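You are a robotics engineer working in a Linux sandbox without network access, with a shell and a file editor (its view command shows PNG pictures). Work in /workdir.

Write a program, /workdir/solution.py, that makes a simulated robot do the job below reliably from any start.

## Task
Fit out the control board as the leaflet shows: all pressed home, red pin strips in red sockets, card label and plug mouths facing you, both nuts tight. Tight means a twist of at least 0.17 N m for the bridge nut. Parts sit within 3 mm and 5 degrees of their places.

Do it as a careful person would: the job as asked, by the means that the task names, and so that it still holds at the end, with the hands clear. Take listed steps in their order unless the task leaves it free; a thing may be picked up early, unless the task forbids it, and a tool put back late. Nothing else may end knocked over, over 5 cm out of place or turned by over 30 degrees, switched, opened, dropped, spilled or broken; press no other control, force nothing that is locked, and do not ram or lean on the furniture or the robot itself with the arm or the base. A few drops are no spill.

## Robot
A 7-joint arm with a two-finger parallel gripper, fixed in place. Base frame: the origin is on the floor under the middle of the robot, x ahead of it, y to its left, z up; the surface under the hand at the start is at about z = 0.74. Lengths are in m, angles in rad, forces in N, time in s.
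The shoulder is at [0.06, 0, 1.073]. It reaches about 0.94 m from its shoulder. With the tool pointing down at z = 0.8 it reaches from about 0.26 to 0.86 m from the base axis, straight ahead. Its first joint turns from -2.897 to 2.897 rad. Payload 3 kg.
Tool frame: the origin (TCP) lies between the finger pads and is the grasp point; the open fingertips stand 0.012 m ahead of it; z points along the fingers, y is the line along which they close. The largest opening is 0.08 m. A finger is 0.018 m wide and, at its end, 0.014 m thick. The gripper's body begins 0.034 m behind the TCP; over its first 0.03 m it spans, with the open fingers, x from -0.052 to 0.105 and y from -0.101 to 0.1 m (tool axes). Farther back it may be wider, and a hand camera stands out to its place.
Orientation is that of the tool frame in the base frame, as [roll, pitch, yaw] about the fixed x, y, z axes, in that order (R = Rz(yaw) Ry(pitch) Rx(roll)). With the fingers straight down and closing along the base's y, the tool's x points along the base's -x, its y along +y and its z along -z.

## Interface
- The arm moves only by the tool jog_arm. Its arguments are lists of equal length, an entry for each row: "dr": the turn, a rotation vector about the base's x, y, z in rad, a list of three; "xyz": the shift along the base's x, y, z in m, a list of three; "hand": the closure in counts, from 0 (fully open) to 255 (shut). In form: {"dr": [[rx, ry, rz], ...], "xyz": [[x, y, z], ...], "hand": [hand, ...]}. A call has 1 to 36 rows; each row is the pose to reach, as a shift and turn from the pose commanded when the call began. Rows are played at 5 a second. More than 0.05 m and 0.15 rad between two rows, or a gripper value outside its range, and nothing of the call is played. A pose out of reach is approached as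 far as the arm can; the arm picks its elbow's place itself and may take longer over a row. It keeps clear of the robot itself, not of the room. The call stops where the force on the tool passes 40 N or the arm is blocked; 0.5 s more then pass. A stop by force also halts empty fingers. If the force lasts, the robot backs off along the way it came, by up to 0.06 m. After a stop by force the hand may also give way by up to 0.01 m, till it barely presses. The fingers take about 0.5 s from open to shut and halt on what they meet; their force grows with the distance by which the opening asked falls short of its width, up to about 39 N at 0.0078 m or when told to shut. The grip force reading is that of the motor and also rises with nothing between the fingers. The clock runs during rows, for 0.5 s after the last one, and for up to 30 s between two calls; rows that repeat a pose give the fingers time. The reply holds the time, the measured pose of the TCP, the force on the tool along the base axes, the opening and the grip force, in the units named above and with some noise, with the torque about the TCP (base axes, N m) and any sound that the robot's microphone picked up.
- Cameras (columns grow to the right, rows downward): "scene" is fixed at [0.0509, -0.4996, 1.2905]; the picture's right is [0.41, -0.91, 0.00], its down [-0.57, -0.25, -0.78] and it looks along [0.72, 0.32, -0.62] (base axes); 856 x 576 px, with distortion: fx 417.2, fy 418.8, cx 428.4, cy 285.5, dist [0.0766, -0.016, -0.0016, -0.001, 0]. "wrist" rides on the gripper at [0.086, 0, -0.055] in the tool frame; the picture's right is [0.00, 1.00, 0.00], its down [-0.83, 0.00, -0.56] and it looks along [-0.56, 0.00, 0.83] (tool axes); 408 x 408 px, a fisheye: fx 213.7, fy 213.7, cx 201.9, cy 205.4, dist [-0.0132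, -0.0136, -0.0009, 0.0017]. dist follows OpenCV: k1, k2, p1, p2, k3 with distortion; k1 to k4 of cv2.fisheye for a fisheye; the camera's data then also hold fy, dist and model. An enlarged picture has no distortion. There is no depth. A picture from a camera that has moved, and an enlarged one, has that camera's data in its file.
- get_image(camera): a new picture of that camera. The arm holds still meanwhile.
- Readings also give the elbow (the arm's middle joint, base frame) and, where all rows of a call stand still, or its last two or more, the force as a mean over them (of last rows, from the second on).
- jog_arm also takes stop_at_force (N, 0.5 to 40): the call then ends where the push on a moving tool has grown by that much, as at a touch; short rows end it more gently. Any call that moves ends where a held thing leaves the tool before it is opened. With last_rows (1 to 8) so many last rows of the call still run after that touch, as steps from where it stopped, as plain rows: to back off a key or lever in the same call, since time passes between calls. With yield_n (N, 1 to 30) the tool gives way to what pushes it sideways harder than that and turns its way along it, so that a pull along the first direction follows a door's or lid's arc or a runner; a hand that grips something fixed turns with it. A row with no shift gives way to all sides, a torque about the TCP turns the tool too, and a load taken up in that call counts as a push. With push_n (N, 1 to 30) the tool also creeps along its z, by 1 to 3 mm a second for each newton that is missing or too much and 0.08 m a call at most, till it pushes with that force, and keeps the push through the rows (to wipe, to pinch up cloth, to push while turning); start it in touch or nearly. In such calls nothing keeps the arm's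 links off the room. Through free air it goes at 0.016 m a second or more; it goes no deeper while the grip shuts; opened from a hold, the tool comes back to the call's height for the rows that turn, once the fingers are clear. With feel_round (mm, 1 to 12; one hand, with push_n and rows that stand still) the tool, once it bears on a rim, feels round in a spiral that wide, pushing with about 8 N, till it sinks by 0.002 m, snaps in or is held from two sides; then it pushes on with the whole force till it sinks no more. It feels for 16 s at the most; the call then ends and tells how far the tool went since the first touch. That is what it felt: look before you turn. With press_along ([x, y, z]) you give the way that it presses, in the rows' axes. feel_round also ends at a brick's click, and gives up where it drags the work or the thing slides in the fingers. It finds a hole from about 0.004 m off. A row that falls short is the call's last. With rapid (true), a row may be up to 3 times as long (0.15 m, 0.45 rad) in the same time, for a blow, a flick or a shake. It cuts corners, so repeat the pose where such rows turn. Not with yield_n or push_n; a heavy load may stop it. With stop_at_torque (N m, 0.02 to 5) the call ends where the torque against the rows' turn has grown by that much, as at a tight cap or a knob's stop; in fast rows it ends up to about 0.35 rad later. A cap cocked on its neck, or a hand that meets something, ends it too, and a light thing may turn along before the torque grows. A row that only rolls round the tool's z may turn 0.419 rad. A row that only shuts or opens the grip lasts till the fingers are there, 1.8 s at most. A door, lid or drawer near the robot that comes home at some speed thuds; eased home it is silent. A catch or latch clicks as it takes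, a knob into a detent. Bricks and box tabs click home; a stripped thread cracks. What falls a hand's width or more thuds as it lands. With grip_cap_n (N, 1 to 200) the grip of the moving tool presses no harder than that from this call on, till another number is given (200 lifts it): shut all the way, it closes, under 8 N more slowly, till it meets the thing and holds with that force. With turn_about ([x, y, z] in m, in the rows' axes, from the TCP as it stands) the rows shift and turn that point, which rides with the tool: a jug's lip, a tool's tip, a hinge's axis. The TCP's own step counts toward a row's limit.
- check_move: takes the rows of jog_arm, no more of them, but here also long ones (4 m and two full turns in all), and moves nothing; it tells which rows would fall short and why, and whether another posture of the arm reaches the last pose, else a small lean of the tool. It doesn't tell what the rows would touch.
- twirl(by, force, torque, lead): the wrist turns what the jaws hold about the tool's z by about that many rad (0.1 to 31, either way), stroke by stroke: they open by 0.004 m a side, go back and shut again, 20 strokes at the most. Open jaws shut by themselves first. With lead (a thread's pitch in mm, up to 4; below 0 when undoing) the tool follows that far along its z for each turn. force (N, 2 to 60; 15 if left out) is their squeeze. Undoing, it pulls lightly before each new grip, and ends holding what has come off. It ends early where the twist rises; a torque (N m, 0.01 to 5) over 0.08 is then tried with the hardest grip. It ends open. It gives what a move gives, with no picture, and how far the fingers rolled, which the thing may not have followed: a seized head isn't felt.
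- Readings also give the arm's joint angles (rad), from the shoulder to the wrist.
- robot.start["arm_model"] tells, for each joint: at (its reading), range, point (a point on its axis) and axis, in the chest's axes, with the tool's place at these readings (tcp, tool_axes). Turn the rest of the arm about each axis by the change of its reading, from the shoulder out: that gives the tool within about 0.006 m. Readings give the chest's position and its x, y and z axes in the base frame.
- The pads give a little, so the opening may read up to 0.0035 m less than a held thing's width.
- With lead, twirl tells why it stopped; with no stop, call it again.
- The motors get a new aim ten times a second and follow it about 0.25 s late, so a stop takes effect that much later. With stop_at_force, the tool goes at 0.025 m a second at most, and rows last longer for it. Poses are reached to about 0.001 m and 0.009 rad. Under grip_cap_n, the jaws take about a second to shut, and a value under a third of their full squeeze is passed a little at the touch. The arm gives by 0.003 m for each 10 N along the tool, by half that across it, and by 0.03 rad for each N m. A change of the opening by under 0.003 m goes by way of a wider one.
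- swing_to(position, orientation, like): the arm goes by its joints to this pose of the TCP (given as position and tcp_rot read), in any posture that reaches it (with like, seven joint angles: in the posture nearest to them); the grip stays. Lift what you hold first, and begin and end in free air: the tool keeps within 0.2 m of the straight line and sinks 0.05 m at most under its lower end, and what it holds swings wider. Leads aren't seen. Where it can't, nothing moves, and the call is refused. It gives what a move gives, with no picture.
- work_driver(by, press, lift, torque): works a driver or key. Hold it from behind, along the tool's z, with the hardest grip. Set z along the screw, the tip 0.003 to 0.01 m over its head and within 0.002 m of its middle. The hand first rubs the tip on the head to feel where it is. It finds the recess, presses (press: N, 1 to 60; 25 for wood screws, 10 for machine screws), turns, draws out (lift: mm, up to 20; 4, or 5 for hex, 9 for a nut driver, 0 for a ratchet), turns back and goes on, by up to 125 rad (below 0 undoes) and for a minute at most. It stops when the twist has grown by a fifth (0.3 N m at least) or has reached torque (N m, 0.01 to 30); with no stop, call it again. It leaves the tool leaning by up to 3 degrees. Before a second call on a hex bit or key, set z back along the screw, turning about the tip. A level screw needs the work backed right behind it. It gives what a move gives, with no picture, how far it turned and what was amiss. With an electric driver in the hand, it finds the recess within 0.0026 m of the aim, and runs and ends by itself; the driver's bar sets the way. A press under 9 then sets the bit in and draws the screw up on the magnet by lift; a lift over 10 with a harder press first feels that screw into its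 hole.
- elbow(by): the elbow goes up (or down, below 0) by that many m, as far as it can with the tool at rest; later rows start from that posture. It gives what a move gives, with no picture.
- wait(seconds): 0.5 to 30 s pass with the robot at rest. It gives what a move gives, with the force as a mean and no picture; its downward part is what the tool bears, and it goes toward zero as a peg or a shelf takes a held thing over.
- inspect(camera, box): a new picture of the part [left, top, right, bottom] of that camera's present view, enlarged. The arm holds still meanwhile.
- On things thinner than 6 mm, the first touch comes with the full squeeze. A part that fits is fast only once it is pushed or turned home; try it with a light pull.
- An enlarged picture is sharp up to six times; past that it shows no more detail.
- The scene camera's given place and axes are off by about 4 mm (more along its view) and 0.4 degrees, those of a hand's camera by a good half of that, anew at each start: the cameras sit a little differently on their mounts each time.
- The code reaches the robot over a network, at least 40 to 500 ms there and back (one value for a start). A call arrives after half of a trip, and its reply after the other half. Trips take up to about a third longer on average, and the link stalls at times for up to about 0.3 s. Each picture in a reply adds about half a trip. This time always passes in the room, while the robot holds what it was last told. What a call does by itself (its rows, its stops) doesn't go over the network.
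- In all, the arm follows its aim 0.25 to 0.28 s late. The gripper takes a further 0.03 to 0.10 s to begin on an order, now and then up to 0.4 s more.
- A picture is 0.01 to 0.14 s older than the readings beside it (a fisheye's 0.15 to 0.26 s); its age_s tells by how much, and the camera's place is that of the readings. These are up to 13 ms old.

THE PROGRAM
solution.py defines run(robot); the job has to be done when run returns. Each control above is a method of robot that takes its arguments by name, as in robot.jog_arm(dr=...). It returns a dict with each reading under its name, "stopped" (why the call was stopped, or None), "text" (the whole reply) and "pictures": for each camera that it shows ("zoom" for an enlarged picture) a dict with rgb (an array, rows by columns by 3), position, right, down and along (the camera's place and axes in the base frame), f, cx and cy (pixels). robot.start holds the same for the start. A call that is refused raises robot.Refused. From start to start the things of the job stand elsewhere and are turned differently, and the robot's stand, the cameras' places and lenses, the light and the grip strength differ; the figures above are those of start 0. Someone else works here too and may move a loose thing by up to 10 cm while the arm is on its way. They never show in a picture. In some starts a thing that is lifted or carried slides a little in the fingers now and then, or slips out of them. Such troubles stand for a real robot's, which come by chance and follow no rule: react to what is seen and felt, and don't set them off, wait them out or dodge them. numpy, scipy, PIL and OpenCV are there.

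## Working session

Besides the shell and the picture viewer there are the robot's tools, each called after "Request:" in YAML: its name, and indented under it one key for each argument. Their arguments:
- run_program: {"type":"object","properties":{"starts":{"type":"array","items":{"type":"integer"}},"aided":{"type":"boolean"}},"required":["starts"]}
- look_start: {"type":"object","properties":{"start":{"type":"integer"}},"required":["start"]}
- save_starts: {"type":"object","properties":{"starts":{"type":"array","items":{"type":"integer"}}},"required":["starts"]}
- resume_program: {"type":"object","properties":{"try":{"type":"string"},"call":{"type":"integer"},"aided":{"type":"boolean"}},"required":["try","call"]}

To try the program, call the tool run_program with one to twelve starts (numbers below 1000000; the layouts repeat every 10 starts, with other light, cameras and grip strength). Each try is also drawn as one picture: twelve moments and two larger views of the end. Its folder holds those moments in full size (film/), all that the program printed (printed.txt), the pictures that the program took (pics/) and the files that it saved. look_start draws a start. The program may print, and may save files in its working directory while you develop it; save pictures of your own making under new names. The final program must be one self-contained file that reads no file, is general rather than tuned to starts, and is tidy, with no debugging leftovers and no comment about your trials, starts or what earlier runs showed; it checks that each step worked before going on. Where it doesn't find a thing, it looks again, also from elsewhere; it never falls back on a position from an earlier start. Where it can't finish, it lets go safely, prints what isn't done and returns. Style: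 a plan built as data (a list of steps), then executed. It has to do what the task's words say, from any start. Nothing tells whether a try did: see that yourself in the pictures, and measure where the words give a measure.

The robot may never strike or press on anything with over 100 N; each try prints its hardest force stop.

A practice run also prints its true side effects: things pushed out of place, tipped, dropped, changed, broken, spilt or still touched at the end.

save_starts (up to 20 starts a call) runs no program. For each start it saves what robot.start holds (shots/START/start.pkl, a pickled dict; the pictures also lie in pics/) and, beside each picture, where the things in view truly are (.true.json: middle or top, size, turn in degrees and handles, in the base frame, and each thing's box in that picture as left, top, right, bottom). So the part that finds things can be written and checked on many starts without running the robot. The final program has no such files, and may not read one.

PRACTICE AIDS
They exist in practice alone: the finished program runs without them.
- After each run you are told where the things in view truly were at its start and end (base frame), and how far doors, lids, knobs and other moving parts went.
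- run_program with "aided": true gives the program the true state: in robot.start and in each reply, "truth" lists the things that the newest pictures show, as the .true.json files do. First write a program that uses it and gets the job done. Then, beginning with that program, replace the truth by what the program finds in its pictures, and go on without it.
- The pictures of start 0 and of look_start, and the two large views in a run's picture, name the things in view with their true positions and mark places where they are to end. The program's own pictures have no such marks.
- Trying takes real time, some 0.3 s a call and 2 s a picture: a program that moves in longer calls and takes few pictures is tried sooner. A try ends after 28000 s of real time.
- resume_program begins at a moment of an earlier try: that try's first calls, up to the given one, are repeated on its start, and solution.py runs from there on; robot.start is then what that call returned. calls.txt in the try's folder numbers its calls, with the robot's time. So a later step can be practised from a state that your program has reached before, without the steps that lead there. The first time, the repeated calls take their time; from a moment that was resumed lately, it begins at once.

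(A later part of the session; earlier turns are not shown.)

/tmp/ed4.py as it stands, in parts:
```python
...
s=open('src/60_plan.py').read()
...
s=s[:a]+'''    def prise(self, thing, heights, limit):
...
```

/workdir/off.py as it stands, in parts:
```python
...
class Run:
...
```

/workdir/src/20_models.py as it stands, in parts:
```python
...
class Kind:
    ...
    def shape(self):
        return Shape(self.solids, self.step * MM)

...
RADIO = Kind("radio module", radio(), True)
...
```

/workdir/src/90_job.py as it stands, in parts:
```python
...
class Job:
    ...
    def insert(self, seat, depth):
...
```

View /tmp/m1.png

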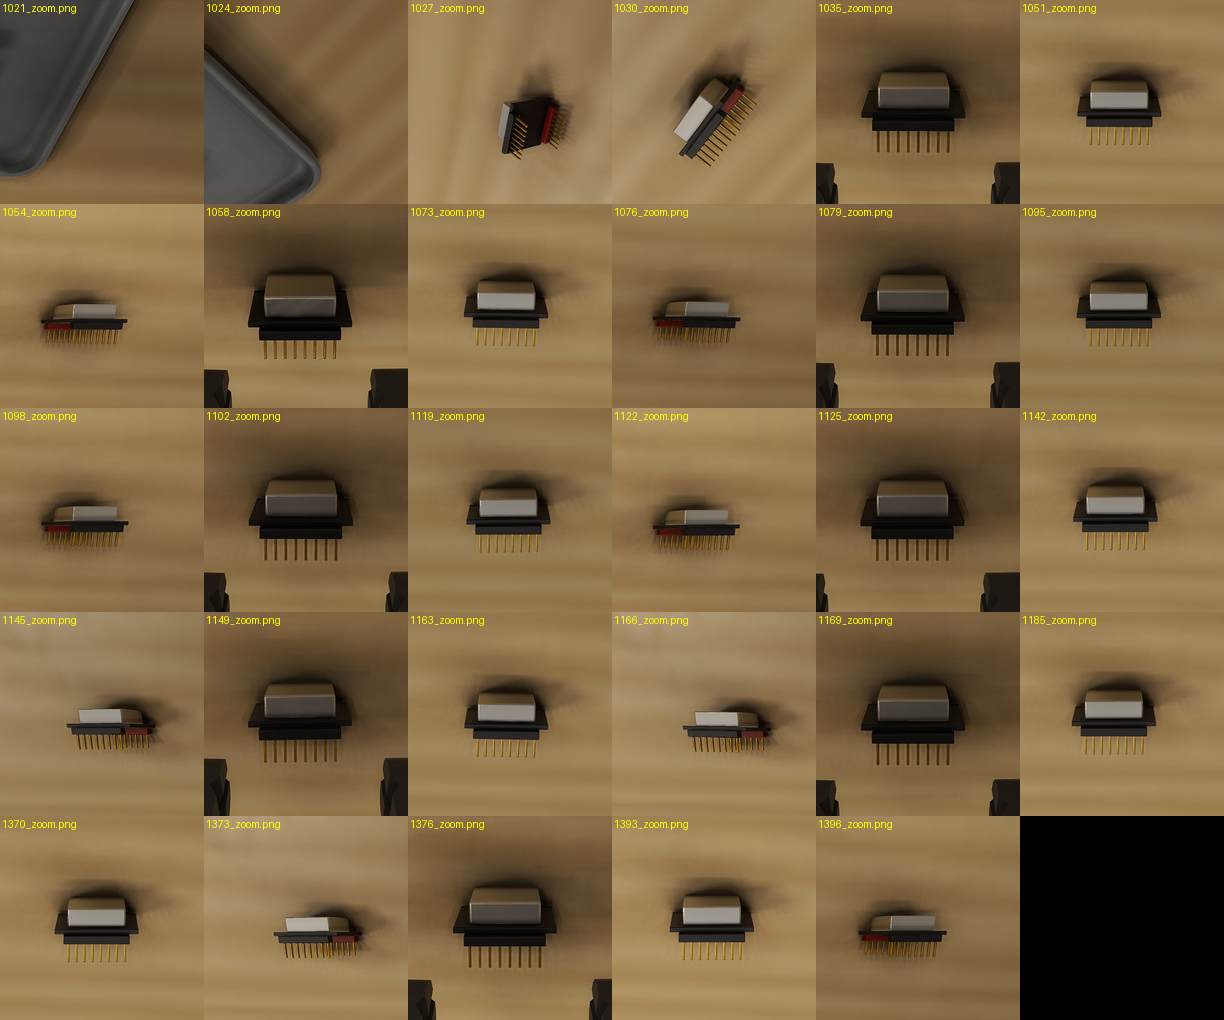

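```bash
cd /workdir; cat src/55_look.py src/45_world.py; cat runs/041_start139/pics/1393_zoom.json; ls /tmp/*.py | tr '\n' ' '
```

```text
# ---------------------------------------------------------------- looking round

KIT = [BLUE_DRIVER] * 4 + [GOLD_DRIVER] * 2 + FUSES + [PLUG] * 3 + [STICK, CARD, RADIO, RELAY, NUT, NUT]
SURVEY_HEIGHT, TILE = 0.36, 0.23
CALIBRATION_STOPS = [  # the hand's yaw and pitch; the azimuth, slant and length of the line of sight
    (0, 0, 50, 36, 0.25), (0, 0, -50, 36, 0.25), (0, 25, 0, 15, 0.16), (0, 0, 0, 44, 0.19),
    (90, 0, 45, 32, 0.22), (160, 20, 160, 15, 0.25), (-90, 0, -45, 32, 0.22)]


@dataclass(eq=False)
class Place:
    """A point that is to be seen closely from several sides."""
    point: np.ndarray
    views: list = field(default_factory=list)
    wanted: int = 2
    radius: float = 32 * MM
    side: np.ndarray = None     # the side that further views are to show, if that matters

    def unread(self, kind, T):
        """Whether this is a card on edge whose label, which tells its top from its foot, shows in no view yet."""
        facing = -T[:3, 1]
        return kind is CARD and abs(facing[2]) < 0.5 and all(unit(view.eye - self.point) @ facing < 0.25 for view in self.views)


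def merged(points, reach=19 * MM):
    """One point for each huddle of points."""
    huddles = []
    for point in points:
        near = next((huddle for huddle in huddles if norm((np.mean(huddle, 0) - point)[:2]) < reach), None)
        if near is None:
            huddles.append([point])
        else:
            near.append(point)
    return [np.mean(huddle, 0) for huddle in huddles]


class Lookout:
    """Keeps the world in step with what the wrist camera shows."""

    def __init__(self, arm):
        self.arm, self.world, self.camera = arm, arm.world, arm.camera
        self.surveys, self.calibrated = 0, False

    def missing(self):
        kinds = KIT + [BRIDGE]
        for thing in self.world.loose + self.world.fitted:
            kinds.remove(thing.kind)
        return kinds

    def aimed(self, R, point, azimuth, slant, distance):
        """The tool's pose for a line of sight that falls on a point, slanting from the vertical toward an azimuth."""
        sight = np.sin(np.radians(slant)) * bearing(azimuth) - np.cos(np.radians(slant)) * UP
        return pose(R, point - distance * sight - R @ self.camera.mount[:3, 3])

    def roomy(self, T):
        heights = self.world.heights()
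        return heights.gap(apply(T, self.arm.outline()), heights.far) > 10 * MM and self.arm.chain.reaches(T, heights)

    def sweep(self):
        """Wide views and enlarged tiles of the whole table, each time from somewhat elsewhere."""
        offset = np.array([(0, 0), (0.07, 0.07), (0.03, -0.07)][self.surveys % 3])
        self.surveys += 1
        wide, tiles, side = [], [], np.sign(self.arm.T[1, 3] + 1e-9)
        for x, rows, way in ((0.40, (0.39, 0.62), side), (0.62, (0.85,), -side)):
            for y in way * TILE * np.array([2, 0, -2]):
                stop = offset + (x, 0.9 * y)
                stops = [pose(downward(0), (*(stop * min(0.745 / norm(stop), 1) * (1, share)), self.world.level + SURVEY_HEIGHT))
                         for share in (1, 0.9, 0.8, 0.7, 0.6)]
                self.arm.travel(next(filter(self.roomy, stops), stops[-1]))
                wide.append(self.arm.wide_view())
                tiles += [self.arm.close_view(np.array([row, y + k * TILE / 2, self.world.level]), 0.56 * TILE)
                          for row in rows for k in SIDES]
        return wide, tiles

    def feel_level(self, tiles):
        """Learn the table's height where it is bare, by a light touch with the fingertips' edge."""
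        arm, world = self.arm, self.world
        avoid = [point for view in tiles for point, _ in strays(view, world.things, world.table, world.level)]
        spot = next(world.free_spots(avoid=avoid), None)
        if spot is None:
            raise Trouble("no bare spot on the table")
        arm.asked, aslant = 0, downward(0, 20)
        ahead = -(PAD.corners @ aslant[2]).min()
        arm.travel(pose(aslant, spot + (ahead + 12 * MM) * UP))
        if not arm.jog(arm.plumb(shifted(arm.aim, -25 * MM * UP), MM), stop_at_force=3):
            raise Trouble("the table isn't where it seems to be")
        arm.play(arm.plumb(shifted(arm.aim, -2 * MM * UP), 0.7 * MM))
        world.level = arm.T[2, 3] - ahead
        arm.rise(0.05)
        arm.asked = WIDEST

    def calibrate(self):
        """Learn the camera's mounting errors from views of the board from all round."""
        board, views = self.world.fixtures[BOARD], []
        board.T[2, 3] = self.world.level
        for yaw, pitch, azimuth, slant, distance in CALIBRATION_STOPS:
            stops = (self.aimed(downward(yaw, pitch), board.T[:3, 3], azimuth, slant, distance + more) for more in (0, 0.05, 0.1))
            stop = next(filter(self.roomy, stops), None)
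            if stop is not None:
                self.arm.travel(stop)
                views += [self.arm.close_view(apply(board.T, [0.055 * k, 0, 0.015]), 0.045) for k in SIDES]
        for spreads in (2 * ROUGH, 1.4 * ROUGH, ROUGH, FINE):
            board.T = fit_camera(self.camera, BOARD.shape, board.T, views, spreads)
        self.calibrated = board.exact = match(BOARD.shape, board.T, views).edges > 0.7
        if not board.exact:
            raise Trouble("the camera's views of the board don't agree")

    @staticmethod
    def has_moved(fixture, T, tiles):
        """Whether a fixture is rather at a new pose than at its old one."""
        shape = fixture.kind.shape
        if norm(apply(T, shape.corners) - apply(fixture.T, shape.corners)).max() < 2.5 * MM:
            return False
        return match(shape, T, tiles).score > match(shape, fit(shape, fixture.T, tiles, FINE[:3], ON_TABLE), tiles).score

    def refit_fixtures(self, wide, tiles):
        """Find the board, trays and leaflet, or follow them where they are still about in place."""
        world = self.world
        plan = colour_plan(wide + tiles, world.level + 10 * MM)
        if not self.calibrated:
            world.table = table_outline(plan)
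        for kind, seen in find_fixtures(plan, world.table, wide, tiles, world.level).items():
            known = world.fixtures.get(kind)
            if not seen and not known:
                raise Trouble(f"the {kind.name} isn't in sight")
            if seen and (not known or self.has_moved(known, seen.T, tiles)):
                world.place(kind, seen.T)
        world.place(LEAFLET_FOOT, foot_of(world.fixtures[LEAFLET], world.level).T)
        if not self.calibrated:
            self.feel_level(tiles)
            self.calibrate()
            for view in wide + tiles:
                view.correct()
        elif not world.fixtures[BOARD].exact:
            world.place(BOARD, fit(BOARD.shape, world.fixtures[BOARD].T, tiles, ROUGH, ON_TABLE))
            self.examine(world.fixtures[BOARD])
        for kind in (DRIVER_TRAY, FITTINGS_TRAY, LEAFLET):
            T = world.fixtures[kind].T
            T = shifted(T, (world.level + 7 * MM * (kind is LEAFLET) - T[2, 3]) * UP)
            world.place(kind, fit(kind.shape, T, tiles, ROUGH, ON_TABLE), exact=True)

    def survey(self, hints=()):
        """Look over the whole table, closely at the hinted points, and bring the list of loose things up to date."""
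        world = self.world
        self.arm.asked = WIDEST
        wide, tiles = self.sweep()
        if not world.fixtures:
            self.camera.cast = colour_cast(tiles)
        self.refit_fixtures(wide, tiles)
        world.loose = [thing for thing in world.loose if self.still_there(thing, tiles)]
        if BRIDGE in self.missing():
            found = find_bridge(tiles, world.things, world.level)
            if found:
                world.loose.append(Thing(BRIDGE, found.T))
        tried = []
        while set(self.missing()) - {BRIDGE}:
            points = [point for view in tiles for point, _ in strays(view, world.things, world.table, world.level)]
            points = [np.r_[point[:2], world.floor(point) + 9 * MM] for point in points]
            points = [apply(T, kind.shape.middle - depth * UP) for kind in (CARD, STICK) if kind in self.missing()
                      for T, depth in world.holders(kind)] + [*hints, *points]
            points = merged([point for point in points if all(norm((point - other)[:2]) > 10 * MM for other in tried)])
            if not points:
                break
            tried += points
            places = [Place(point) for point in points]
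            self.take_stock(places)
            tiles += [view for place in places for view in place.views]
        for tray_thing in (world.fixtures[DRIVER_TRAY], world.fixtures[FITTINGS_TRAY]):
            tray_thing.T = fit(tray_thing.kind.shape, tray_thing.T, tiles, FINE[:3], ON_TABLE)

    def still_there(self, thing, tiles):
        showing = [view for view in tiles if view.inside(thing.middle)]
        matches = [match(thing.kind.shape, thing.T, [view], self.world.screens(thing.middle, thing)) for view in showing]
        return any(m.edges > 0.3 and m.colour > 0.5 for m in matches)

    def serves(self, T, place, heights):
        """Whether the camera would see a place well from there, and from a new side."""
        eye = T @ self.camera.mount
        sight = place.point - eye[:3, 3]
        if not (0.15 < norm(sight) < 0.3 and 20 < degrees_between(sight, -UP) < 50):
            return False
        if degrees_between(sight, eye[:3, 2]) > 38 or (sight @ T[:3, 2]) < -sight @ T[:3, 0]:
            return False
        if any(degrees_between(sight, place.point - view.eye) < 36 for view in place.views):
            return False
        if place.side is not None and unit(sight) @ place.side > -0.3:
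            return False
        return heights.gap(place.point - np.outer(np.arange(12, 150, 3) * MM, unit(sight))) > 4 * MM

    def vantage(self, place, places, heights):
        """A pose from which to see a place and as many of the others as may be, and the places that it serves."""
        here = self.arm.T
        for pitch, distance in ((0, 0.215), (-20, 0.24), (-35, 0.28), (20, 0.26)):
            stops = []
            for yaw in (yaw_of(here), 0, 60, -60, 120, -120, 180):
                for aside, slant in itertools.product((-60, -35, 0, 35, 60), (28, 40, 48)):
                    T = self.aimed(downward(yaw, pitch), place.point, yaw + aside, slant, distance)
                    if self.serves(T, place, heights):
                        served = [other for other in places if self.serves(T, other, heights)]
                        effort = 3 * norm((T - here)[:3, 3]) + degrees_apart(T, here) / 45 + abs(wrapped(yaw)) / 200
                        stops.append((effort - len(served) + abs(slant - 42) / 20, T, served))
            for _, T, served in sorted(stops, key=lambda stop: stop[0]):
                if self.roomy(T):
                    return T, served
        return None, []

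    def look_at(self, places, *without):
        """Give each place its close views, sharing the stops."""
        heights = self.world.heights(*without)
        while places := [place for place in places if len(place.views) < place.wanted]:
            first = min(places, key=lambda place: norm(place.point - self.arm.T[:3, 3]))
            stop, served = self.vantage(first, places, heights)
            if stop is None:
                first.wanted = len(first.views)
                continue
            self.arm.travel(stop)
            for place in served:
                place.views.append(self.arm.close_view(place.point, place.radius))

    def examine(self, thing):
        """Fix the pose of the bridge or the board by close views of both its ends."""
        shape = thing.kind.shape
        places = [Place(apply(thing.T, [0.075 * side, 0, 0.012]), radius=0.05) for side in SIDES]
        self.look_at(places, thing)
        views = [view for place in places for view in place.views]
        screens = [screen for place in places for screen in self.world.screens(place.point, thing)]
        give = ON_TABLE if thing.kind is BOARD else FREE
        T = polished(shape, fit(shape, thing.T, views, 1.5 * ROUGH, give, screens=screens), views, screens, give)
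        if match(shape, T, views, screens).edges < 0.68:
            if thing in self.world.loose:
                self.world.loose.remove(thing)
            raise Trouble(f"the {thing.kind.name} isn't where it was")
        if thing.kind is BOARD:
            self.world.place(BOARD, T, exact=True)
        else:
            thing.T, thing.exact, thing.views = T, True, views

    def sits_right(self, thing, doubted=False):
        """Whether a thing that was just let go shows in its place; in doubt, the first view is followed by two more."""
        shape, screens = thing.kind.shape, self.world.screens(thing.middle, thing)
        place = Place(thing.middle, radius=min(shape.radius + 12 * MM, 0.06))
        if norm(self.arm.T[:3, 3] - place.point) < 0.08:
            place.views.append(self.arm.close_view(place.point, place.radius))
        for place.wanted, give in ((1, SEATED), (3, FREE))[doubted:]:
            self.look_at([place], thing)
            loose, tight = (match(shape, fit(shape, thing.T, place.views, np.r_[ROUGH[3:], FINE], play, screens=screens),
                                  place.views, screens) for play in (give, SQUARE))
            best = tight if tight.edges > 0.8 and tight.score > 0.95 * loose.score else loose
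            if best.fair and degrees_apart(best.T, thing.T) < 3 and norm(apply(best.T, shape.middle) - thing.middle) < 2 * MM:
                return True
        return False

    def take_stock(self, places):
        """Look closely at places and add what lies there to the loose things; doubtful ones get more views."""
        world, found = self.world, []
        for last in (False, False, True):
            self.look_at(places)
            doubtful = []
            for place in places:
                if len(place.views) < 2 or any(norm(thing.middle - place.point) < 12 * MM for _, thing in found):
                    continue
                matches = world.identify(set(self.missing()) - {BRIDGE}, place.point, place.views)
                if not matches or not matches[0][1].fair:
                    continue
                kind, best = matches[0]
                place.side = -best.T[:3, 1] if place.unread(kind, best.T) else None
                if best.good and (last or place.side is None) or last and best.edges > 0.6 and best.lead > 10:
                    found.append((best, Thing(kind, world.rested(kind, best.T), True, place.views)))
                else:
                    place.point, place.wanted = apply(best.T, kind.shape.middle), len(place.views) + 1
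                    doubtful.append(place)
            places = doubtful
        for _, thing in sorted(found, key=lambda item: -item[0].score / item[0].views):
            if thing.kind in self.missing() and not any(overlap(thing, other) for other in world.loose + world.fitted):
                world.loose.append(thing)


# ---------------------------------------------------------------- what stands where

MAP_CORNER, MAP_SIZE, TALL = np.array([0.1, -0.85]), (1050, 1700), 3.0


class Heights:
    """A map, by the mm, of how high things rise; walls and shelves beyond the table count as tall."""

    def __init__(self, table, level, things):
        self.map = np.full(MAP_SIZE, TALL, np.float32)
        self.map[:int((table[:, 0].min() + 0.1 - MAP_CORNER[0]) / MM)] = level
        middle = table.mean(0)
        cv2.fillConvexPoly(self.map, self.cells(table + 0.02 * unit(middle - table))[:, ::-1], level)
        slabs = [slab for thing in things for slab in self.slabs(thing)]
        for top, corners in sorted(slabs, key=lambda slab: slab[0]):
            cv2.fillConvexPoly(self.map, cv2.convexHull(self.cells(corners, 16)[:, ::-1]), float(top), shift=4)

    @staticmethod
    def slabs(thing):
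        """A thing's solids, sliced so that each slice has a nearly level top."""
        doubt = 0 if thing.exact else 2 * MM
        for solid in thing.kind.solids:
            corners, size = solid.corners, solid.hi - solid.lo
            rise = np.abs(thing.T[2, :3])
            axis = np.argmax(np.where(rise < 0.98, size * rise, 0))
            cuts = np.linspace(solid.lo[axis], solid.hi[axis], int(size[axis] * rise[axis] * (rise[axis] < 0.98) / (3 * MM)) + 2)
            for a, b in zip(cuts, cuts[1:]):
                piece = corners.copy()
                piece[:, axis] = np.clip(piece[:, axis], a, b)
                piece = apply(thing.T, piece)
                yield piece[:, 2].max() + doubt, piece + doubt * unit(piece - piece.mean(0))

    @staticmethod
    def cells(points, fine=1):
        return np.round((points[..., :2] - MAP_CORNER) * (fine / MM)).astype(np.int32)

    def at(self, points, grown=None):
        i, j = np.moveaxis(self.cells(points), -1, 0)
        return (self.map if grown is None else grown)[np.clip(i, 0, MAP_SIZE[0] - 1), np.clip(j, 0, MAP_SIZE[1] - 1)]

    def grown(self, mm):
        return cv2.dilate(self.map, np.ones((2 * mm + 1,) * 2, np.uint8))

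    @cached_property
    def near(self):
        return self.grown(1)

    @cached_property
    def wide(self):
        return self.grown(4) + 1.5 * MM

    @cached_property
    def far(self):
        return self.grown(16) + 12 * MM

    def gap(self, points, grown=None):
        """How far the points could all sink before one touches."""
        return (points[..., 2] - self.at(points, grown)).min(-1)


class World:
    def __init__(self):
        self.table, self.level = rectangle(200, 1100, -750, 750)[:, :2], 0.74
        self.fixtures, self.loose, self.fitted = {}, [], []
        self.snags = []     # points where something was found caught in its tray
        self.maps = {}

    @property
    def things(self):
        return [*self.fixtures.values(), *self.fitted, *self.loose]

    def place(self, kind, T, exact=False):
        """Note where a fixture stands; what has been fitted goes with the board."""
        if kind is BOARD:
            for thing in self.fitted:
                thing.T = T @ inverse(self.fixtures[BOARD].T) @ thing.T
        self.fixtures[kind] = Thing(kind, T, exact)

    def heights(self, *without):
        things = [thing for thing in self.things if thing not in without]
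        key = b"".join(thing.T.tobytes() + bytes(int(thing.exact)) for thing in things)
        if key not in self.maps:
            self.maps = dict(list(self.maps.items())[-1:] + [(key, Heights(self.table, self.level, things))])
        return self.maps[key]

    def screens(self, point, *without):
        """The solids of other things that stand near enough to a point to hide some of it."""
        screens = []
        for thing in self.things:
            lo, hi = thing.kind.shape.core
            local = apply(inverse(thing.T), point)
            near = norm(np.maximum(np.maximum(lo - local, local - hi), 0)) < (0.3 if thing.kind is LEAFLET else 0.06)
            if near.any() and thing not in without:
                screens.append((thing.T, lo[near], hi[near]))
        return screens

    def floor(self, point):
        """The height of the table, tray or board under a point."""
        for thing in self.fixtures.values():
            base, local = thing.kind.solids[0], apply(inverse(thing.T), point)
            if thing.kind is not LEAFLET and (local > base.lo)[:2].all() and (local < base.hi)[:2].all():
                return thing.T[2, 3] + base.hi[2]
        return self.level

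    def rested(self, kind, T):
        """A pose made to lie truly flat, if it nearly does so on an even floor; in a holder, a thing may lean."""
        if kind.holders and T[2, 2] > 0.7:
            return T
        middle, heights = apply(T, kind.shape.middle), self.heights(*self.loose)
        flat = resting(kind, settled(kind, T), np.r_[middle[:2], self.floor(middle)])
        alone = heights.gap(apply(flat, kind.shape.cloud), heights.near) > -0.5 * MM
        near = norm(apply(flat, kind.shape.middle) - middle) < 2 * MM and degrees_apart(flat, T) < (20 if alone else 5)
        return flat if near else T

    def caught(self, thing):
        """How often a thing has been found caught where it is."""
        return sum(norm((thing.middle - snag)[:2]) < 25 * MM for snag in self.snags)

    def holders(self, kind):
        """Poses of a kind with its tips at the mouths of its holders, and how deep each holder is."""
        return [(self.fixtures[owner].T @ pose(p=np.array([x, y, top]) * MM), min(top - TRAY_FLOOR, kind.tongue) * MM)
                for owner, (x, y, _, _, top) in kind.holders]

    def perches(self):
        """The tops of the plugs' holders, where a flat thing lies with its edges free."""
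        return [apply(self.fixtures[FITTINGS_TRAY].T, np.array([x, y, top]) * MM) for x, y, _, _, top in PLUG_HOLDERS]

    def identify(self, kinds, point, views, *without):
        """Each plausible kind's best match near a point, the best first."""
        patches, screens = [Patch(view, point) for view in views], self.screens(point, *without)
        floor, heights = self.floor(point), self.heights(*self.loose)
        hued = [kind for kind in kinds if kind not in COLOURLESS
                and max(patch.area(kind.solids[0].colour) for patch in patches) > 12]
        matches = []
        for group in (hued, [kind for kind in kinds if kind in COLOURLESS]):
            rated = [(kind, guesses(kind, patches, floor, 3)) for kind in group]
            for kind, found in rated:
                held = [shifted(T, -depth * UP) for T, depth in self.holders(kind)]
                starts = [T for T in held if norm(apply(T, kind.shape.middle) - point) < 20 * MM]
                starts += [T for T, score in found if score > 0.55 * max(score for _, found in rated for _, score in found)]
                if starts:
                    matches.append((kind, best_match(kind, starts, views, screens,
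                                                     lambda T: len(views) * likelihood(kind, T, heights, floor))))
            if any(m.good and m.colour > 0.7 for _, m in matches):
                break
        return sorted(matches, key=lambda found: -found[1].score * found[1].edges)

    def free_spots(self, *without, avoid=()):
        """Places on the bare table within easy reach, the roomiest first."""
        heights, step = self.heights(*without), 10
        free = (heights.wide[::step, ::step] < self.level + 2 * MM).astype(np.uint8)
        for point in avoid:
            cv2.circle(free, (heights.cells(point)[::-1] // step).tolist(), 3, 0, -1)
        cells = np.stack(np.meshgrid(*map(np.arange, free.shape), indexing="ij"), -1) * step * MM + MAP_CORNER
        room = np.minimum(cv2.distanceTransform(free, cv2.DIST_L2, 5) * step * MM, 0.13)
        worth = room - 0.25 * np.abs(norm(cells) - 0.5) - 0.05 * np.abs(cells[..., 1])
        worth[(inset_in(self.table, cells) < 0.08) | (room < 0.04) | (norm(cells) > 0.72)] = -1
        while worth.max() > -1:
            spot = cells.reshape(-1, 2)[worth.argmax()]
            worth[norm(cells - spot) < 0.12] = -1
            yield np.r_[spot, self.level]


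def settled(kind, R):
    """The nearest attitude in which a kind lies still on a table."""
    downs = kind.downs @ R[:3, :3].T
    return least_turn(downs[downs[:, 2].argmin()], -UP) @ R[:3, :3]


def resting(kind, R, spot):
    middle = R @ kind.shape.middle
    return pose(R, spot - [middle[0], middle[1], (kind.shape.corners @ R[2]).min()])


def likelihood(kind, T, heights, floor):
    """A bonus for standing upright, less what speaks against a pose that floats or is sunk in the ground."""
    points = apply(T, kind.shape.corners)
    floating = heights.gap(apply(T, kind.shape.cloud), heights.near) - 2 * MM
    sunk = floor - points[:, 2].min() - 2 * MM
    return 12 * (T[2, 2] > 0.999) - 15 * np.clip(max(floating, sunk) / MM, 0, 4)


def overlap(a, b):
    """Whether two things would take up much the same room."""
    for one, other in ((a, b), (b, a)):
        inner = 0.6 * one.kind.shape.skin + 0.4 * one.kind.shape.middle
        local, (lo, hi) = apply(inverse(other.T) @ one.T, inner)[:, None], other.kind.shape.core
        if ((local > lo) & (local < hi)).all(2).any(1).mean() > 0.15:
            return True
    return False
{"position": [0.3108, -0.0034, 0.9154], "right": [-0.0162, 0.9999, 0.0019], "down": [0.8276, 0.0123, 0.5612], "along": [0.5611, 0.0106, -0.8277], "f": 1341.1, "cx": 196.3, "cy": 61.6, "age_s": 0.194}/tmp/b1.py /tmp/c1.py /tmp/c134.py /tmp/calls.py /tmp/cf.py /tmp/clean.py /tmp/col.py /tmp/cv.py /tmp/d1.py /tmp/d2.py /tmp/d3.py /tmp/d4.py /tmp/dg.py /tmp/dn.py /tmp/e1.py /tmp/e10.py /tmp/e11.py /tmp/e12.py /tmp/e2.py /tmp/e3.py /tmp/ed1.py /tmp/ed2.py /tmp/ed3.py /tmp/ed4.py /tmp/ed5.py /tmp/ed6.py /tmp/f1.py /tmp/f2.py /tmp/f3.py /tmp/far.py /tmp/ft.py /tmp/ft2.py /tmp/fu.py /tmp/g1.py /tmp/g131.py /tmp/g2.py /tmp/g3.py /tmp/g4.py /tmp/h.py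 /tmp/h1.py /tmp/h2.py /tmp/h3.py /tmp/h4.py /tmp/h5.py /tmp/hold.py /tmp/lf.py /tmp/m.py /tmp/mos.py /tmp/nw.py /tmp/p1.py /tmp/p2.py /tmp/plot.py /tmp/q.py /tmp/q2.py /tmp/refit.py /tmp/refit2.py /tmp/sp.py /tmp/spot.py /tmp/sr.py /tmp/stuck.py /tmp/sub.py /tmp/t.py /tmp/t1.py /tmp/t2.py /tmp/t3.py /tmp/t4.py /tmp/t5.py /tmp/t6.py /tmp/tw.py /tmp/undef.py /tmp/v.py /tmp/v1.py /tmp/v2.py /tmp/v3.py /tmp/v4.py /tmp/v5.py /tmp/v6.py /tmp/v7.py /tmp/w1.py /tmp/w2.py 
```

```bash
cd /workdir; cat src/50_arm.py; grep -n "RADIO" -A6 src/20_models.py | head -60; cat off.py
```

```text
# ---------------------------------------------------------------- the arm's reach and bulk

WIDEST = 0.08
FINGER_POINTS = np.vstack([shell(PAD, 2.5 * MM)] + [shell(solid, 4 * MM) for solid in FINGER[1:]])
BODY_POINTS = np.vstack([shell(solid, 8 * MM) for solid in HAND] + [shell(WRIST, 16 * MM)])
BALL = sphere(60)


def downward(yaw, pitch=0):
    """The tool pointing down with its camera looking toward yaw; pitch leans the hand that way and lifts the camera."""
    return turn("z", yaw) @ turn("y", pitch) @ np.diag([-1.0, 1, -1])


def yaw_of(T):
    return heading(T[:3, 1]) - 90


def finger_points(least, most=0):
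    """Points on the fingers as they move between two openings."""
    openings = np.linspace(least, most, int((most - least) / 0.028) + 2) if most > least else [least]
    return np.vstack([(FINGER_POINTS + [0, opening / 2, 0]) * [1, side, 1] for opening in openings for side in SIDES])


def hand_gap(T, heights, fingers):
    """How far the hand could sink before it touches something."""
    return min(heights.gap(apply(T, fingers), heights.near), heights.gap(apply(T, BODY_POINTS), heights.wide))


class Chain:
    """The arm's joints."""

    def __init__(self, start):
        model, chest = start["arm_model"], pose(np.array(start["chest axes"]).T, start["chest position"])
        self.zero, (self.lo, self.hi) = np.array(model["at"]), np.array(model["range"]).T + [[0.1], [-0.1]]
        self.lo[3] = 0.65   # keeps the elbow from locking
        self.points, self.axes = apply(chest, model["point"]), unit(np.array(model["axis"]) @ chest[:3, :3].T)
        self.tool = chest @ pose(Rotation.from_matrix(np.array(model["tool_axes"]).T).as_matrix(), model["tcp"])
        self.wrist = apply(inverse(self.tool), self.points[5])
        self.stretch = norm(self.forward(np.r_[self.zero[:3], self.lo[3:]])[1][5] - self.points[1])

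    def spare(self, goal):
        """How much of the arm's stretch a pose leaves unused."""
        shoulder = apply(inverse(goal), self.points[1])
        return self.stretch - np.hypot(norm(shoulder[:2]) - norm(self.wrist[:2]), shoulder[2] - self.wrist[2])

    def forward(self, q):
        """The tool's pose, and each joint's point and axis."""
        R, shift, (points, axes) = np.eye(3), np.zeros(3), np.empty((2, 7, 3))
        for k in range(7):
            points[k], axes[k] = R @ self.points[k] + shift, R @ self.axes[k]
            R = R @ rotmat(self.axes[k] * (q[k] - self.zero[k]))
            shift = points[k] - R @ self.points[k]
        return pose(R, shift) @ self.tool, points, axes

    def solve(self, goal, q):
        """Joint angles near q for a pose, with the elbow as upright as may be, and the error that is left."""
        weight = np.array([1, 1, 1, 0.25, 0.25, 0.25])
        for k in range(40):
            T, points, axes = self.forward(q)
            error = np.r_[goal[:3, 3] - T[:3, 3], rotvec(goal[:3, :3] @ T[:3, :3].T)] * weight
            J = np.c_[np.cross(axes, T[:3, 3] - points), axes].T * weight[:, None]
            pull, free = -q * [0, 0, 0.7, 0, 0.05, 0, 0] * (k < 20), np.ones(7)
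            for _ in range(3):
                part = J * free
                step = pull * free + part.T @ np.linalg.solve(part @ part.T + 1e-4 * np.eye(6), error - part @ pull)
                stuck = ((q <= self.lo) & (step < 0)) | ((q >= self.hi) & (step > 0))
                if not stuck.any():
                    break
                free[stuck] = 0
            q = np.clip(q + step * min(1, 0.4 / (np.abs(step).max() + 1e-9)), self.lo, self.hi)
            if np.abs(step).max() < 2e-3:
                break
        return q, norm(error)

    def posture(self, goal, margin=0.0):
        """Easy joint angles for a pose, or None; the margin keeps the wrist's roll and the elbow's swivel off their limits."""
        azimuth = np.radians(heading(goal[:3, 3] - self.points[0]))
        middle = (self.lo[6] + self.hi[6]) / 2
        roll = middle + wrapped(azimuth - np.radians(yaw_of(goal)) - middle, 2 * np.pi)
        side = np.sign(middle - roll)
        wrists = [(0, 0.8, roll)] + [(1.2 * side, 0.8, 2 * middle - roll - 0.6 * side)] * bool(abs(roll - middle) > 2.2)
        solved = (self.solve(goal, np.clip([azimuth, 0.4, 0, 2, *wrist], self.lo, self.hi)) for wrist in wrists)
        easy = [q for q, error in solved
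                if error < MM and abs(q[2]) < 0.65 - margin and self.lo[6] + margin <= q[6] <= self.hi[6] - margin]
        return max(easy, key=lambda q: q[5] > 0, default=None)

    def bulk(self, q):
        """Points on the forearm and the wrist."""
        _, points, axes = self.forward(q)
        middles = [*np.linspace(points[3], points[4], 6), *(points[5] + 0.065 * side * axes[5] for side in SIDES)]
        return (np.array(middles)[:, None] + 0.06 * BALL).reshape(-1, 3)

    def reaches(self, goal, heights):
        q = self.posture(goal, margin=0.14)
        return q is not None and heights.gap(self.bulk(q), heights.wide) > 0


# ---------------------------------------------------------------- driving the arm

ROW_SHIFT, ROW_TURN, SWING_HEIGHT = 0.04, 7, 0.16
LIGHT, FIRM = 4, 18                                     # pushes, in N
SOFT_SQUEEZE, NUT_SQUEEZE, FULL_SQUEEZE = 6, 30, 200    # N


def straight(A, B, step=ROW_SHIFT):
    count = int(max(norm(B[:3, 3] - A[:3, 3]) / step, degrees_apart(A, B) / ROW_TURN)) + 1
    return [blend(A, B, k / count) for k in range(1, count + 1)]


class Arm:
    """Drives the arm. The tool lands a little beside its aim, anew each time, so the aim is kept track of apart."""

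    def __init__(self, robot, world):
        self.robot, self.world, self.reading = robot, world, robot.start
        self.chain, self.camera = Chain(robot.start), Camera(robot.start["pictures"]["wrist"], self.T)
        self.aim, self.landings = self.T, 0     # the commanded pose, and the number of readings that it rests on
        self.asked = self.opening               # the opening that the hand is told to keep
        self.load = None                        # the thing in the hand, with its pose in the tool's frame
        self.sounds = ""

    @property
    def T(self):
        return pose(Rotation.from_euler("xyz", self.reading["tcp_rot"]).as_matrix(), self.reading["position"])

    @property
    def q(self):
        return np.array(self.reading["joint angles"])

    @property
    def opening(self):
        return self.reading["opening"]

    @property
    def force(self):
        return np.array(self.reading.get("mean force", self.reading["ft_force"]))

    def heed(self, reply, aim=None):
        """Take in the reply to a move, with the aim that it left if that is known; says why it was stopped, if it was."""
        self.reading, self.sounds = reply, self.sounds + str(reply.get("heard", ""))
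        self.aim, self.landings = (self.T, 0) if aim is None or reply["stopped"] else (aim, self.landings)
        return reply["stopped"]

    def jog(self, rows, **options):
        """Play poses as rows, in as many calls as that takes; says why it was stopped, if it was."""
        plain, start = "push_n" not in options, self.aim
        calm = len(rows) > 1 and np.allclose(rows[-1], rows[-2])
        while rows:
            aim = self.aim
            count = next((k for k, row in enumerate(rows) if k == 36 or degrees_apart(row, aim) > 140), len(rows))
            if degrees_apart(rows[0], aim) > 8.5 or norm(rows[0][:3, 3] - aim[:3, 3]) > 0.049:
                return "the arm fell short"
            try:
                reply = self.robot.jog_arm(
                    xyz=[(row[:3, 3] - aim[:3, 3]).tolist() for row in rows[:count]],
                    dr=[rotvec(row[:3, :3] @ aim[:3, :3].T).tolist() for row in rows[:count]],
                    hand=[int(round(255 * np.clip(1 - self.asked / WIDEST, 0, 1)))] * count, **options)
            except self.robot.Refused as refusal:
                return f"refused: {refusal}"
            if stopped := self.heed(reply, rows[count - 1] if plain else None):
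                return stopped
            if norm((self.T - self.aim)[:3, 3]) > 6 * MM + 0.4 * MM * norm(self.force) or degrees_apart(self.T, self.aim) > 3:
                self.heed(dict(reply, heard=""))
                return "the arm fell short"
            rows = rows[count:]
        if plain and calm and norm((self.aim - start)[:3, 3]) > MM and norm(self.force) < 2:
            self.landings += 1
            self.aim = blend(self.aim, self.T, max(1 / self.landings, 0.25))
        return None

    def play(self, rows, **options):
        if stopped := self.jog(rows, **options):
            raise Trouble(stopped)

    def rest(self, rows, **options):
        self.play([self.aim] * rows, **options)

    def plumb(self, goal, step=2.5 * MM):
        """Rows straight up or down to a pose."""
        height = self.aim[2, 3] - goal[2, 3]
        return [shifted(goal, z * UP) for z in np.linspace(height, 0, int(abs(height) / step) + 2)[1:]] + [goal] * 2

    def rise(self, height):
        self.play(self.plumb(shifted(self.aim, height * UP), 4 * MM))

    def shut(self, squeeze):
        """Shut the hand; a jolt as the pads meet the thing does no harm if it leaves no force."""
        self.asked, rows = 0, 3 if squeeze == FULL_SQUEEZE else 15
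        if self.jog([self.aim] * rows, grip_cap_n=squeeze):
            self.rest(rows)
            if norm(self.force) > LIGHT:
                raise Trouble("the fingers jam")

    def let_go(self, opening):
        """Open the hand, staying put till fingers that stick have come free."""
        self.asked, self.load = min(opening, WIDEST), None
        for _ in range(20):
            self.jog([self.aim] * 3, grip_cap_n=FULL_SQUEEZE)
            if self.opening > self.asked - 3 * MM:
                return
        raise Trouble("the fingers don't open")

    def stand_off(self, ground, most=np.inf):
        """Aim anew till the tool rests above the height at which the fingers touch, as they jolt if they scrape."""
        for attempt in range(8):
            low = self.T[2, 3] < ground + 0.3 * MM
            if not low and self.T[2, 3] < most + attempt * 0.25 * MM:
                return
            self.rise(0.9 * MM if low else -0.9 * MM)

    def push(self, force, rows, **options):
        """Bear straight down with a force."""
        self.rest(rows, push_n=force, press_along=[0, 0, -1], **options)

    def swing(self, goal, q):
        angles = Rotation.from_matrix(goal[:3, :3]).as_euler("xyz")
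        try:
            reply = self.robot.swing_to(position=goal[:3, 3].tolist(), orientation=angles.tolist(), like=q.tolist())
        except self.robot.Refused:
            return
        if stopped := self.heed(reply):
            raise Trouble(stopped)
        self.play(straight(self.aim, shifted(goal, 2 * MM * UP)) + [shifted(goal, 2 * MM * UP)] * 2)

    def outline(self):
        """Points on the hand and on what it holds."""
        points = [finger_points(self.opening, self.asked)[::5], BODY_POINTS]
        if self.load:
            points.append(apply(self.load.T, self.load.kind.shape.cloud[::3]))
        return np.vstack(points)

    def ways(self, goal):
        """Ways to a pose, the lowest first: rows up and across, the joint angles there, rows in and down, and those aloft."""
        start, base, level = self.aim, self.chain.points[0], self.world.level
        short = norm((goal - start)[:2, 3]) < 0.2 and degrees_apart(start, goal) < 20 and abs(self.q[2]) < 0.4
        for height, radius in itertools.product((0.05, 0.09, 0.13)[:3 * short] + (0.17, 0.22, 0.29, 0.36), (1, 0.6, 0.45)):
            z = max(level + height, min(start[2, 3], goal[2, 3]))
            ups = [shifted(T, max(z - T[2, 3], 0) * UP) for T in (start, goal)]
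            outs = [(T[:3, 3] - base) * [1, 1, 0] for T in ups]
            a, b = [shifted(T, -unit(out) * max(norm(out) - radius, 0)) for T, out in zip(ups, outs)]
            if not short and self.world.heights().gap(apply(b, BODY_POINTS), self.world.heights().far) < 0.09:
                continue
            qa, qb = self.chain.solve(a, self.q)[0], self.chain.posture(b)
            if qb is None:
                continue
            turns = [self.chain.forward(qa + share * (qb - qa))[0] for share in np.linspace(0, 1, 9)]
            count = int(max(norm((b - a)[:3, 3]) / ROW_SHIFT, 8 * max(map(degrees_apart, turns, turns[1:])) / ROW_TURN)) + 1
            across = [pose(self.chain.forward(qa + k / count * (qb - qa))[0][:3, :3], a[:3, 3] + k / count * (b - a)[:3, 3])
                      for k in range(1, count)]
            over, inward = [ups[0]] + straight(ups[0], a) + across + [b], straight(b, ups[1])
            yield straight(start, ups[0]) + over, qb, inward + [ups[1]] + straight(ups[1], goal, ROW_SHIFT / 2), over + inward

    def travel(self, goal):
        """Go to a pose by the lowest way that keeps well clear of everything."""
        heights, points = self.world.heights(), self.outline()
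        way = next((way for grown in (heights.far, heights.wide) for way in self.ways(goal)
                    if all(heights.gap(apply(T, points), grown) > 5 * MM for T in way[3])), None)
        if way is None:
            raise Trouble("no clear way for the arm")
        out, q, down, _ = way
        stopped = self.jog(out)
        if stopped and "short" not in stopped:
            raise Trouble(stopped)
        if np.abs(self.q - q).max() > 0.35 and out[-1][2, 3] > self.world.level + SWING_HEIGHT:
            sweep = [self.chain.forward(self.q + share * (q - self.q))[0] for share in np.linspace(0, 1, 12)]
            if all(heights.gap(apply(T, points), heights.far) > 0.035 for T in sweep):
                self.swing(out[-1], q)
        if norm((self.T - out[-1])[:3, 3]) > 0.015 or degrees_apart(self.T, out[-1]) > 3:
            raise Trouble("the arm fell short")
        self.play([row for row in down if norm((row - out[-1])[:3, 3]) > MM] + [goal] * 2)

    def wide_view(self):
        picture = self.robot.get_image(camera="wrist")["pictures"]["wrist"]
        return View(self.camera.undistorted(picture), self.camera, self.opening)

    def close_view(self, point, radius=32 * MM):
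        reply = self.robot.inspect(camera="wrist", box=self.camera.box(self.T, point, radius))
        return View(reply["pictures"]["zoom"], self.camera, self.opening)
149:RADIO = Kind("radio module", radio(), True)
150-CARD = Kind("memory card", card(), True, [(FITTINGS_TRAY, CARD_HOLDER)])
151-STICK = Kind("memory stick", stick(), holders=[(FITTINGS_TRAY, STICK_HOLDER)])
152-NUT = Kind("nut", nut())
153-BRIDGE = Kind("fan bridge", bridge(), step=3, leeway=2.5)
154:COLOURLESS = (RELAY, RADIO, NUT)
155-LEAFLET = Kind("leaflet", [box("any", 0, 1, 420, 2, 0, 295)], step=8)
156-LEAFLET_FOOT = Kind("leaflet's foot", [box("any", 0, 95, 420, 194, 0, 6)], step=20)
157-
158-
159-@dataclass(eq=False)
160-class Thing:
"""offline helpers on the real modules"""
import glob,pickle,time,sys,os
for f in sorted(glob.glob('/workdir/src/[0-9]*.py'))+['/workdir/dev.py']: exec(compile(open(f).read(),f,'exec'))
DEV['offline']=True; DEV['file']=sys.stdout
def pickles(f):
    out=[]
    with open(f,'rb') as h:
        while True:
            try: out.append(pickle.load(h))
            except EOFError: return out
class Run:
    def __init__(s,d,which=-1):
        s.dir=d if os.path.isdir(d) else glob.glob(f'/workdir/runs/{d}*')[0]
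        s.raw=sum((pickles(f) for f in sorted(glob.glob(s.dir+'/views*.pkl'),key=lambda f:(len(f),f))),[]); s.snaps=pickles(s.dir+'/worlds.pkl'); s.cache={}; s.use(which)
    def use(s,which):
        w=s.snaps[which]; s.snap=w; s.cam=Camera.__new__(Camera); vars(s.cam).update(w['camera']); s.chain=Chain(w['start'])
        W=s.world=World(); W.table,W.level=w['table'],w['level']
        mk=lambda t: Thing(NAMED[t[0]],t[1],t[2],[s.view(n) for n in t[3]])
        W.fixtures={NAMED[t[0]]:mk(t) for t in w['fixtures']}; W.loose=[mk(t) for t in w['loose']]; W.fitted=[mk(t) for t in w['fitted']]
        return W
    def view(s,n):
        if n not in s.cache:
            d=dict(s.raw[n-1]); d['rgb']=cv2.imdecode(d['png'],1); v=s.cache[n]=View(d,s.cam,d['opening']); v.n=n
        return s.cache[n]
def draw(v,items=(),k=1.0,g=0.7,crop=None,size=200):
    im=(255*(v.rgb/255.)**g).astype(np.uint8); o=np.zeros(2)
    if crop is not None:
        c=v.pixels(crop[0]); h=crop[1]*v.scale(crop[0]); k=size/(2*h); o=c-h
        im=cv2.warpAffine(im,np.array([[k,0,-k*o[0]],[0,k,-k*o[1]]]),(size,size),flags=cv2.INTER_CUBIC)
    else: im=cv2.warpAffine(im,np.array([[k,0,0],[0,k,0]],float),(int(im.shape[1]*k),int(im.shape[0]*k)),flags=cv2.INTER_CUBIC)
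    for sh,T in items:
        for u in outline(sh,T,v)[1]: cv2.circle(im,tuple(np.round((u-o)*k*16).astype(int)),9,(255,0,255),-1,cv2.LINE_AA,4)
    return im[::-1,::-1].copy()
def label(im,t):
    for i,l in enumerate(str(t).split('\n')): cv2.putText(im,l,(2,11+12*i),0,.38,(0,0,0),3); cv2.putText(im,l,(2,11+12*i),0,.38,(255,255,0),1)
    return im
def tile(ims,cols,name='/tmp/a.png'):
    ims=list(ims)
    while len(ims)%cols: ims.append(ims[0]*0)
    cv2.imwrite(name,np.vstack([np.hstack(ims[i:i+cols]) for i in range(0,len(ims),cols)])[:,:,::-1])
class Fake:
    class Refused(Exception): pass
def fake_arm(r):
    a=Arm.__new__(Arm); a.robot=Fake(); a.world=r.world; a.reading=r.snap['reading']; a.chain=r.chain; a.camera=r.cam; a.asked=.08; a.load=None; return a
```

```bash
cd /workdir; cat > /tmp/r139.py <<'E'
import sys; sys.path.insert(0,'/workdir')
from off import *
import json
from PIL import Image
r=Run('037_start129')
print(len(r.snaps), [s.get('tag') for s in r.snaps][-30:])
print(open('/workdir/src/30_view.py').read().split('class View')[1][:1500])
print(open('/workdir/src/20_models.py').read().split('def radio')[1][:700])
print(open('/workdir/src/20_models.py').read().split('class Kind')[1][:2600])
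print(RADIO.downs, RADIO.centre, RADIO.shape.middle)
E
python /tmp/r139.py
```

```text
32 ['move', 'move', 'move', 'move', 'move', 'move', 'move', 'move', 'move', 'move', 'move', 'move', 'move', 'move', 'move', 'move', 'move', 'move', 'move', 'move', 'move', 'move', 'move', 'move', 'move', 'move', 'move', 'move', 'move', 'end']
:
    """An undistorted picture with its camera's pose and the hand that stood in front of it."""

    def __init__(self, picture, camera, opening):
        self.rgb, self.camera, self.given_f = np.ascontiguousarray(picture["rgb"]), camera, picture["f"]
        self.given, self.centre = camera_pose(picture), np.array([picture["cx"], picture["cy"]])
        self.usual = max(np.median(self.rgb.max(-1)), 70)
        self.tool, self.hand = self.given @ inverse(camera.mount), hand_screen(opening)
        self.correct()

    def correct(self):
        error = self.camera.error
        self.frame, self.f = self.given @ pose(rotmat(error[:3]), error[3:6]), self.given_f * (1 + error[6])
        self.eye = self.frame[:3, 3]

    @property
    @lru_cache(24)
    def soft(self):
        return cv2.GaussianBlur(cv2.LUT(self.rgb, LOG_LEVELS), (0, 0), 0.8)

    def colours(self, points):
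        u, v = np.round(self.pixels(points)).astype(int).T
        return colour_maps(self.rgb[v, u], self.camera.cast, self.usual)

    def pixels(self, points):
        q = (points - self.eye) @ self.frame[:3, :3]
        return q[..., :2] / np.maximum(q[..., 2:], 1e-3) * self.f + self.centre

    def rays(self, pixels):
        flat = (np.asarray(pixels, float) - self.centre) / self.f
        return unit(np.concatenate([flat, np.ones_like(flat[..., :1])], -1) @ self.frame[:3, :3].T)

    def on_plane(self, pixels, z):
        ray = self.rays(pixels)
        return self.eye + ray * ((z - self.eye[2]) / np
():
    return [box("metal", 0, 0, 18, 14, 10.4, 16.35, 0.4), box("black", 0, 0, 26, 18, 8.9, 10.4)] + pin_strips(8.9)


def card():
    label = [box("metal", 0, -1.1, 20, 0.1, 19.7, 30.2), box("red", 0, -1.1, 20, 0.1, 15, 19.7)]
    return [box("blue", 0, 0, 24, 2.1, 0, 32, 0.2)] + label


def stick():
    return [box("purple", 0, 0, 15.8, 7.9, 6, 38.3, 1.6), box("metal", 0, 0, 8.4, 2.4, 0, 6)]


def nut():
    return [disc("metal", 0, 0, 23.2, 3.1, 13.1), disc("metal", 0, 0, 12, 0, 3.1), disc("any", 0, 0, 6.6, 13.1, 13.1)]


def bridge():
    solids = [box("orange", 0, 0, 232, 44, 0, 4.3)]
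    for s in SIDES:
        solids += [box("black", 45 * s, 0, 39.7, 39.7, 4.3, 14.4), disc("any", PO
:
    name: str
    solids: list
    handed: bool = False        # whether its front differs from its back
    holders: list = ()          # trays and their holders that it stands in, if it can't stand on the table
    step: float = 1.5
    leeway: float = 0.7         # how far the pads keep from its wider parts

    @cached_property
    def shape(self):
        return Shape(self.solids, self.step * MM)

    @cached_property
    def sketches(self):
        return Sketches(self.shape)

    @cached_property
    def centre(self):
        """Its centre of mass."""
        return np.average([(s.lo + s.hi) / 2 for s in self.solids], 0, [np.prod(s.hi - s.lo) for s in self.solids])

    @cached_property
    def downs(self):
        """The directions, in its own frame, that can point down when it lies still on a table."""
        planes = ConvexHull(self.shape.corners - self.centre).equations
        feet = -planes[:, :3] * planes[:, 3:]
        return np.unique(planes[(feet @ planes[:, :3].T + planes[:, 3] < 1e-9).all(1), :3].round(6), axis=0)

    @property
    def tongue(self):
        """How far it goes into a socket, in mm."""
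        return min([solid.lo[2] / MM for solid in self.solids if solid.lo[2] > 0] + [12])

    @property
    def round(self):
        return self.solids[0].round


BOARD = Kind("board", board(), step=2.5)
DRIVER_TRAY = Kind("driver tray", tray(DRIVER_HOLDERS, (-75, 75)), step=2.5)
FITTINGS_TRAY = Kind("fittings tray", tray(FUSE_HOLDERS + PLUG_HOLDERS + OTHER_HOLDERS + [CARD_HOLDER, STICK_HOLDER]), step=2.5)
BLADE_SLOTS = [(FITTINGS_TRAY, holder) for holder in FUSE_HOLDERS] + [(DRIVER_TRAY, holder) for holder in DRIVER_HOLDERS[::2]]
BLUE_DRIVER = Kind("blue driver", driver("blue"), True)
GOLD_DRIVER = Kind("gold driver", driver("yellow"), True)
FUSES = [Kind(colour + " fuse", fuse(colour), holders=BLADE_SLOTS) for colour in ("red", "blue", "yellow")]
PLUG = Kind("plug", plug(), True)
RELAY = Kind("relay", relay())
RADIO = Kind("radio module", radio(), True)
CARD = Kind("memory card", card(), True, [(FITTINGS_TRAY, CARD_HOLDER)])
STICK = Kind("memory stick", stick(), holders=[(FITTINGS_TRAY, STICK_HOLDER)])
NUT = Kind("nut", nut())
BRIDGE = Kind("fan bridge", bridge(), step=3, leeway=2.5)
COLOURLESS = (RELAY, RADIO, NUT)
LEAFLET = Kind("leaflet", [box("any", 0, 1, 420, 2, 0, 295)], step=8)
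LEAFLET_FOOT = Kind("leaflet's foot", [box("any", 0, 95, 420, 194, 0, 6)], step=20)


@dataclass(eq=False)
class Thing:
    kind: Kind
    T: np.ndarray
    exact: bool = False         # whether its pose comes from a close look
    views: list = field(
[[-0.921167 -0.       -0.389167]
 [ 0.       -0.917705  0.397262]
 [ 0.       -0.       -1.      ]
 [-0.       -0.        1.      ]
 [ 0.        0.917705  0.397262]
 [ 0.921167 -0.       -0.389167]] [5.06903743e-21 0.00000000e+00 1.14633382e-02] [0.       0.       0.008175]
```

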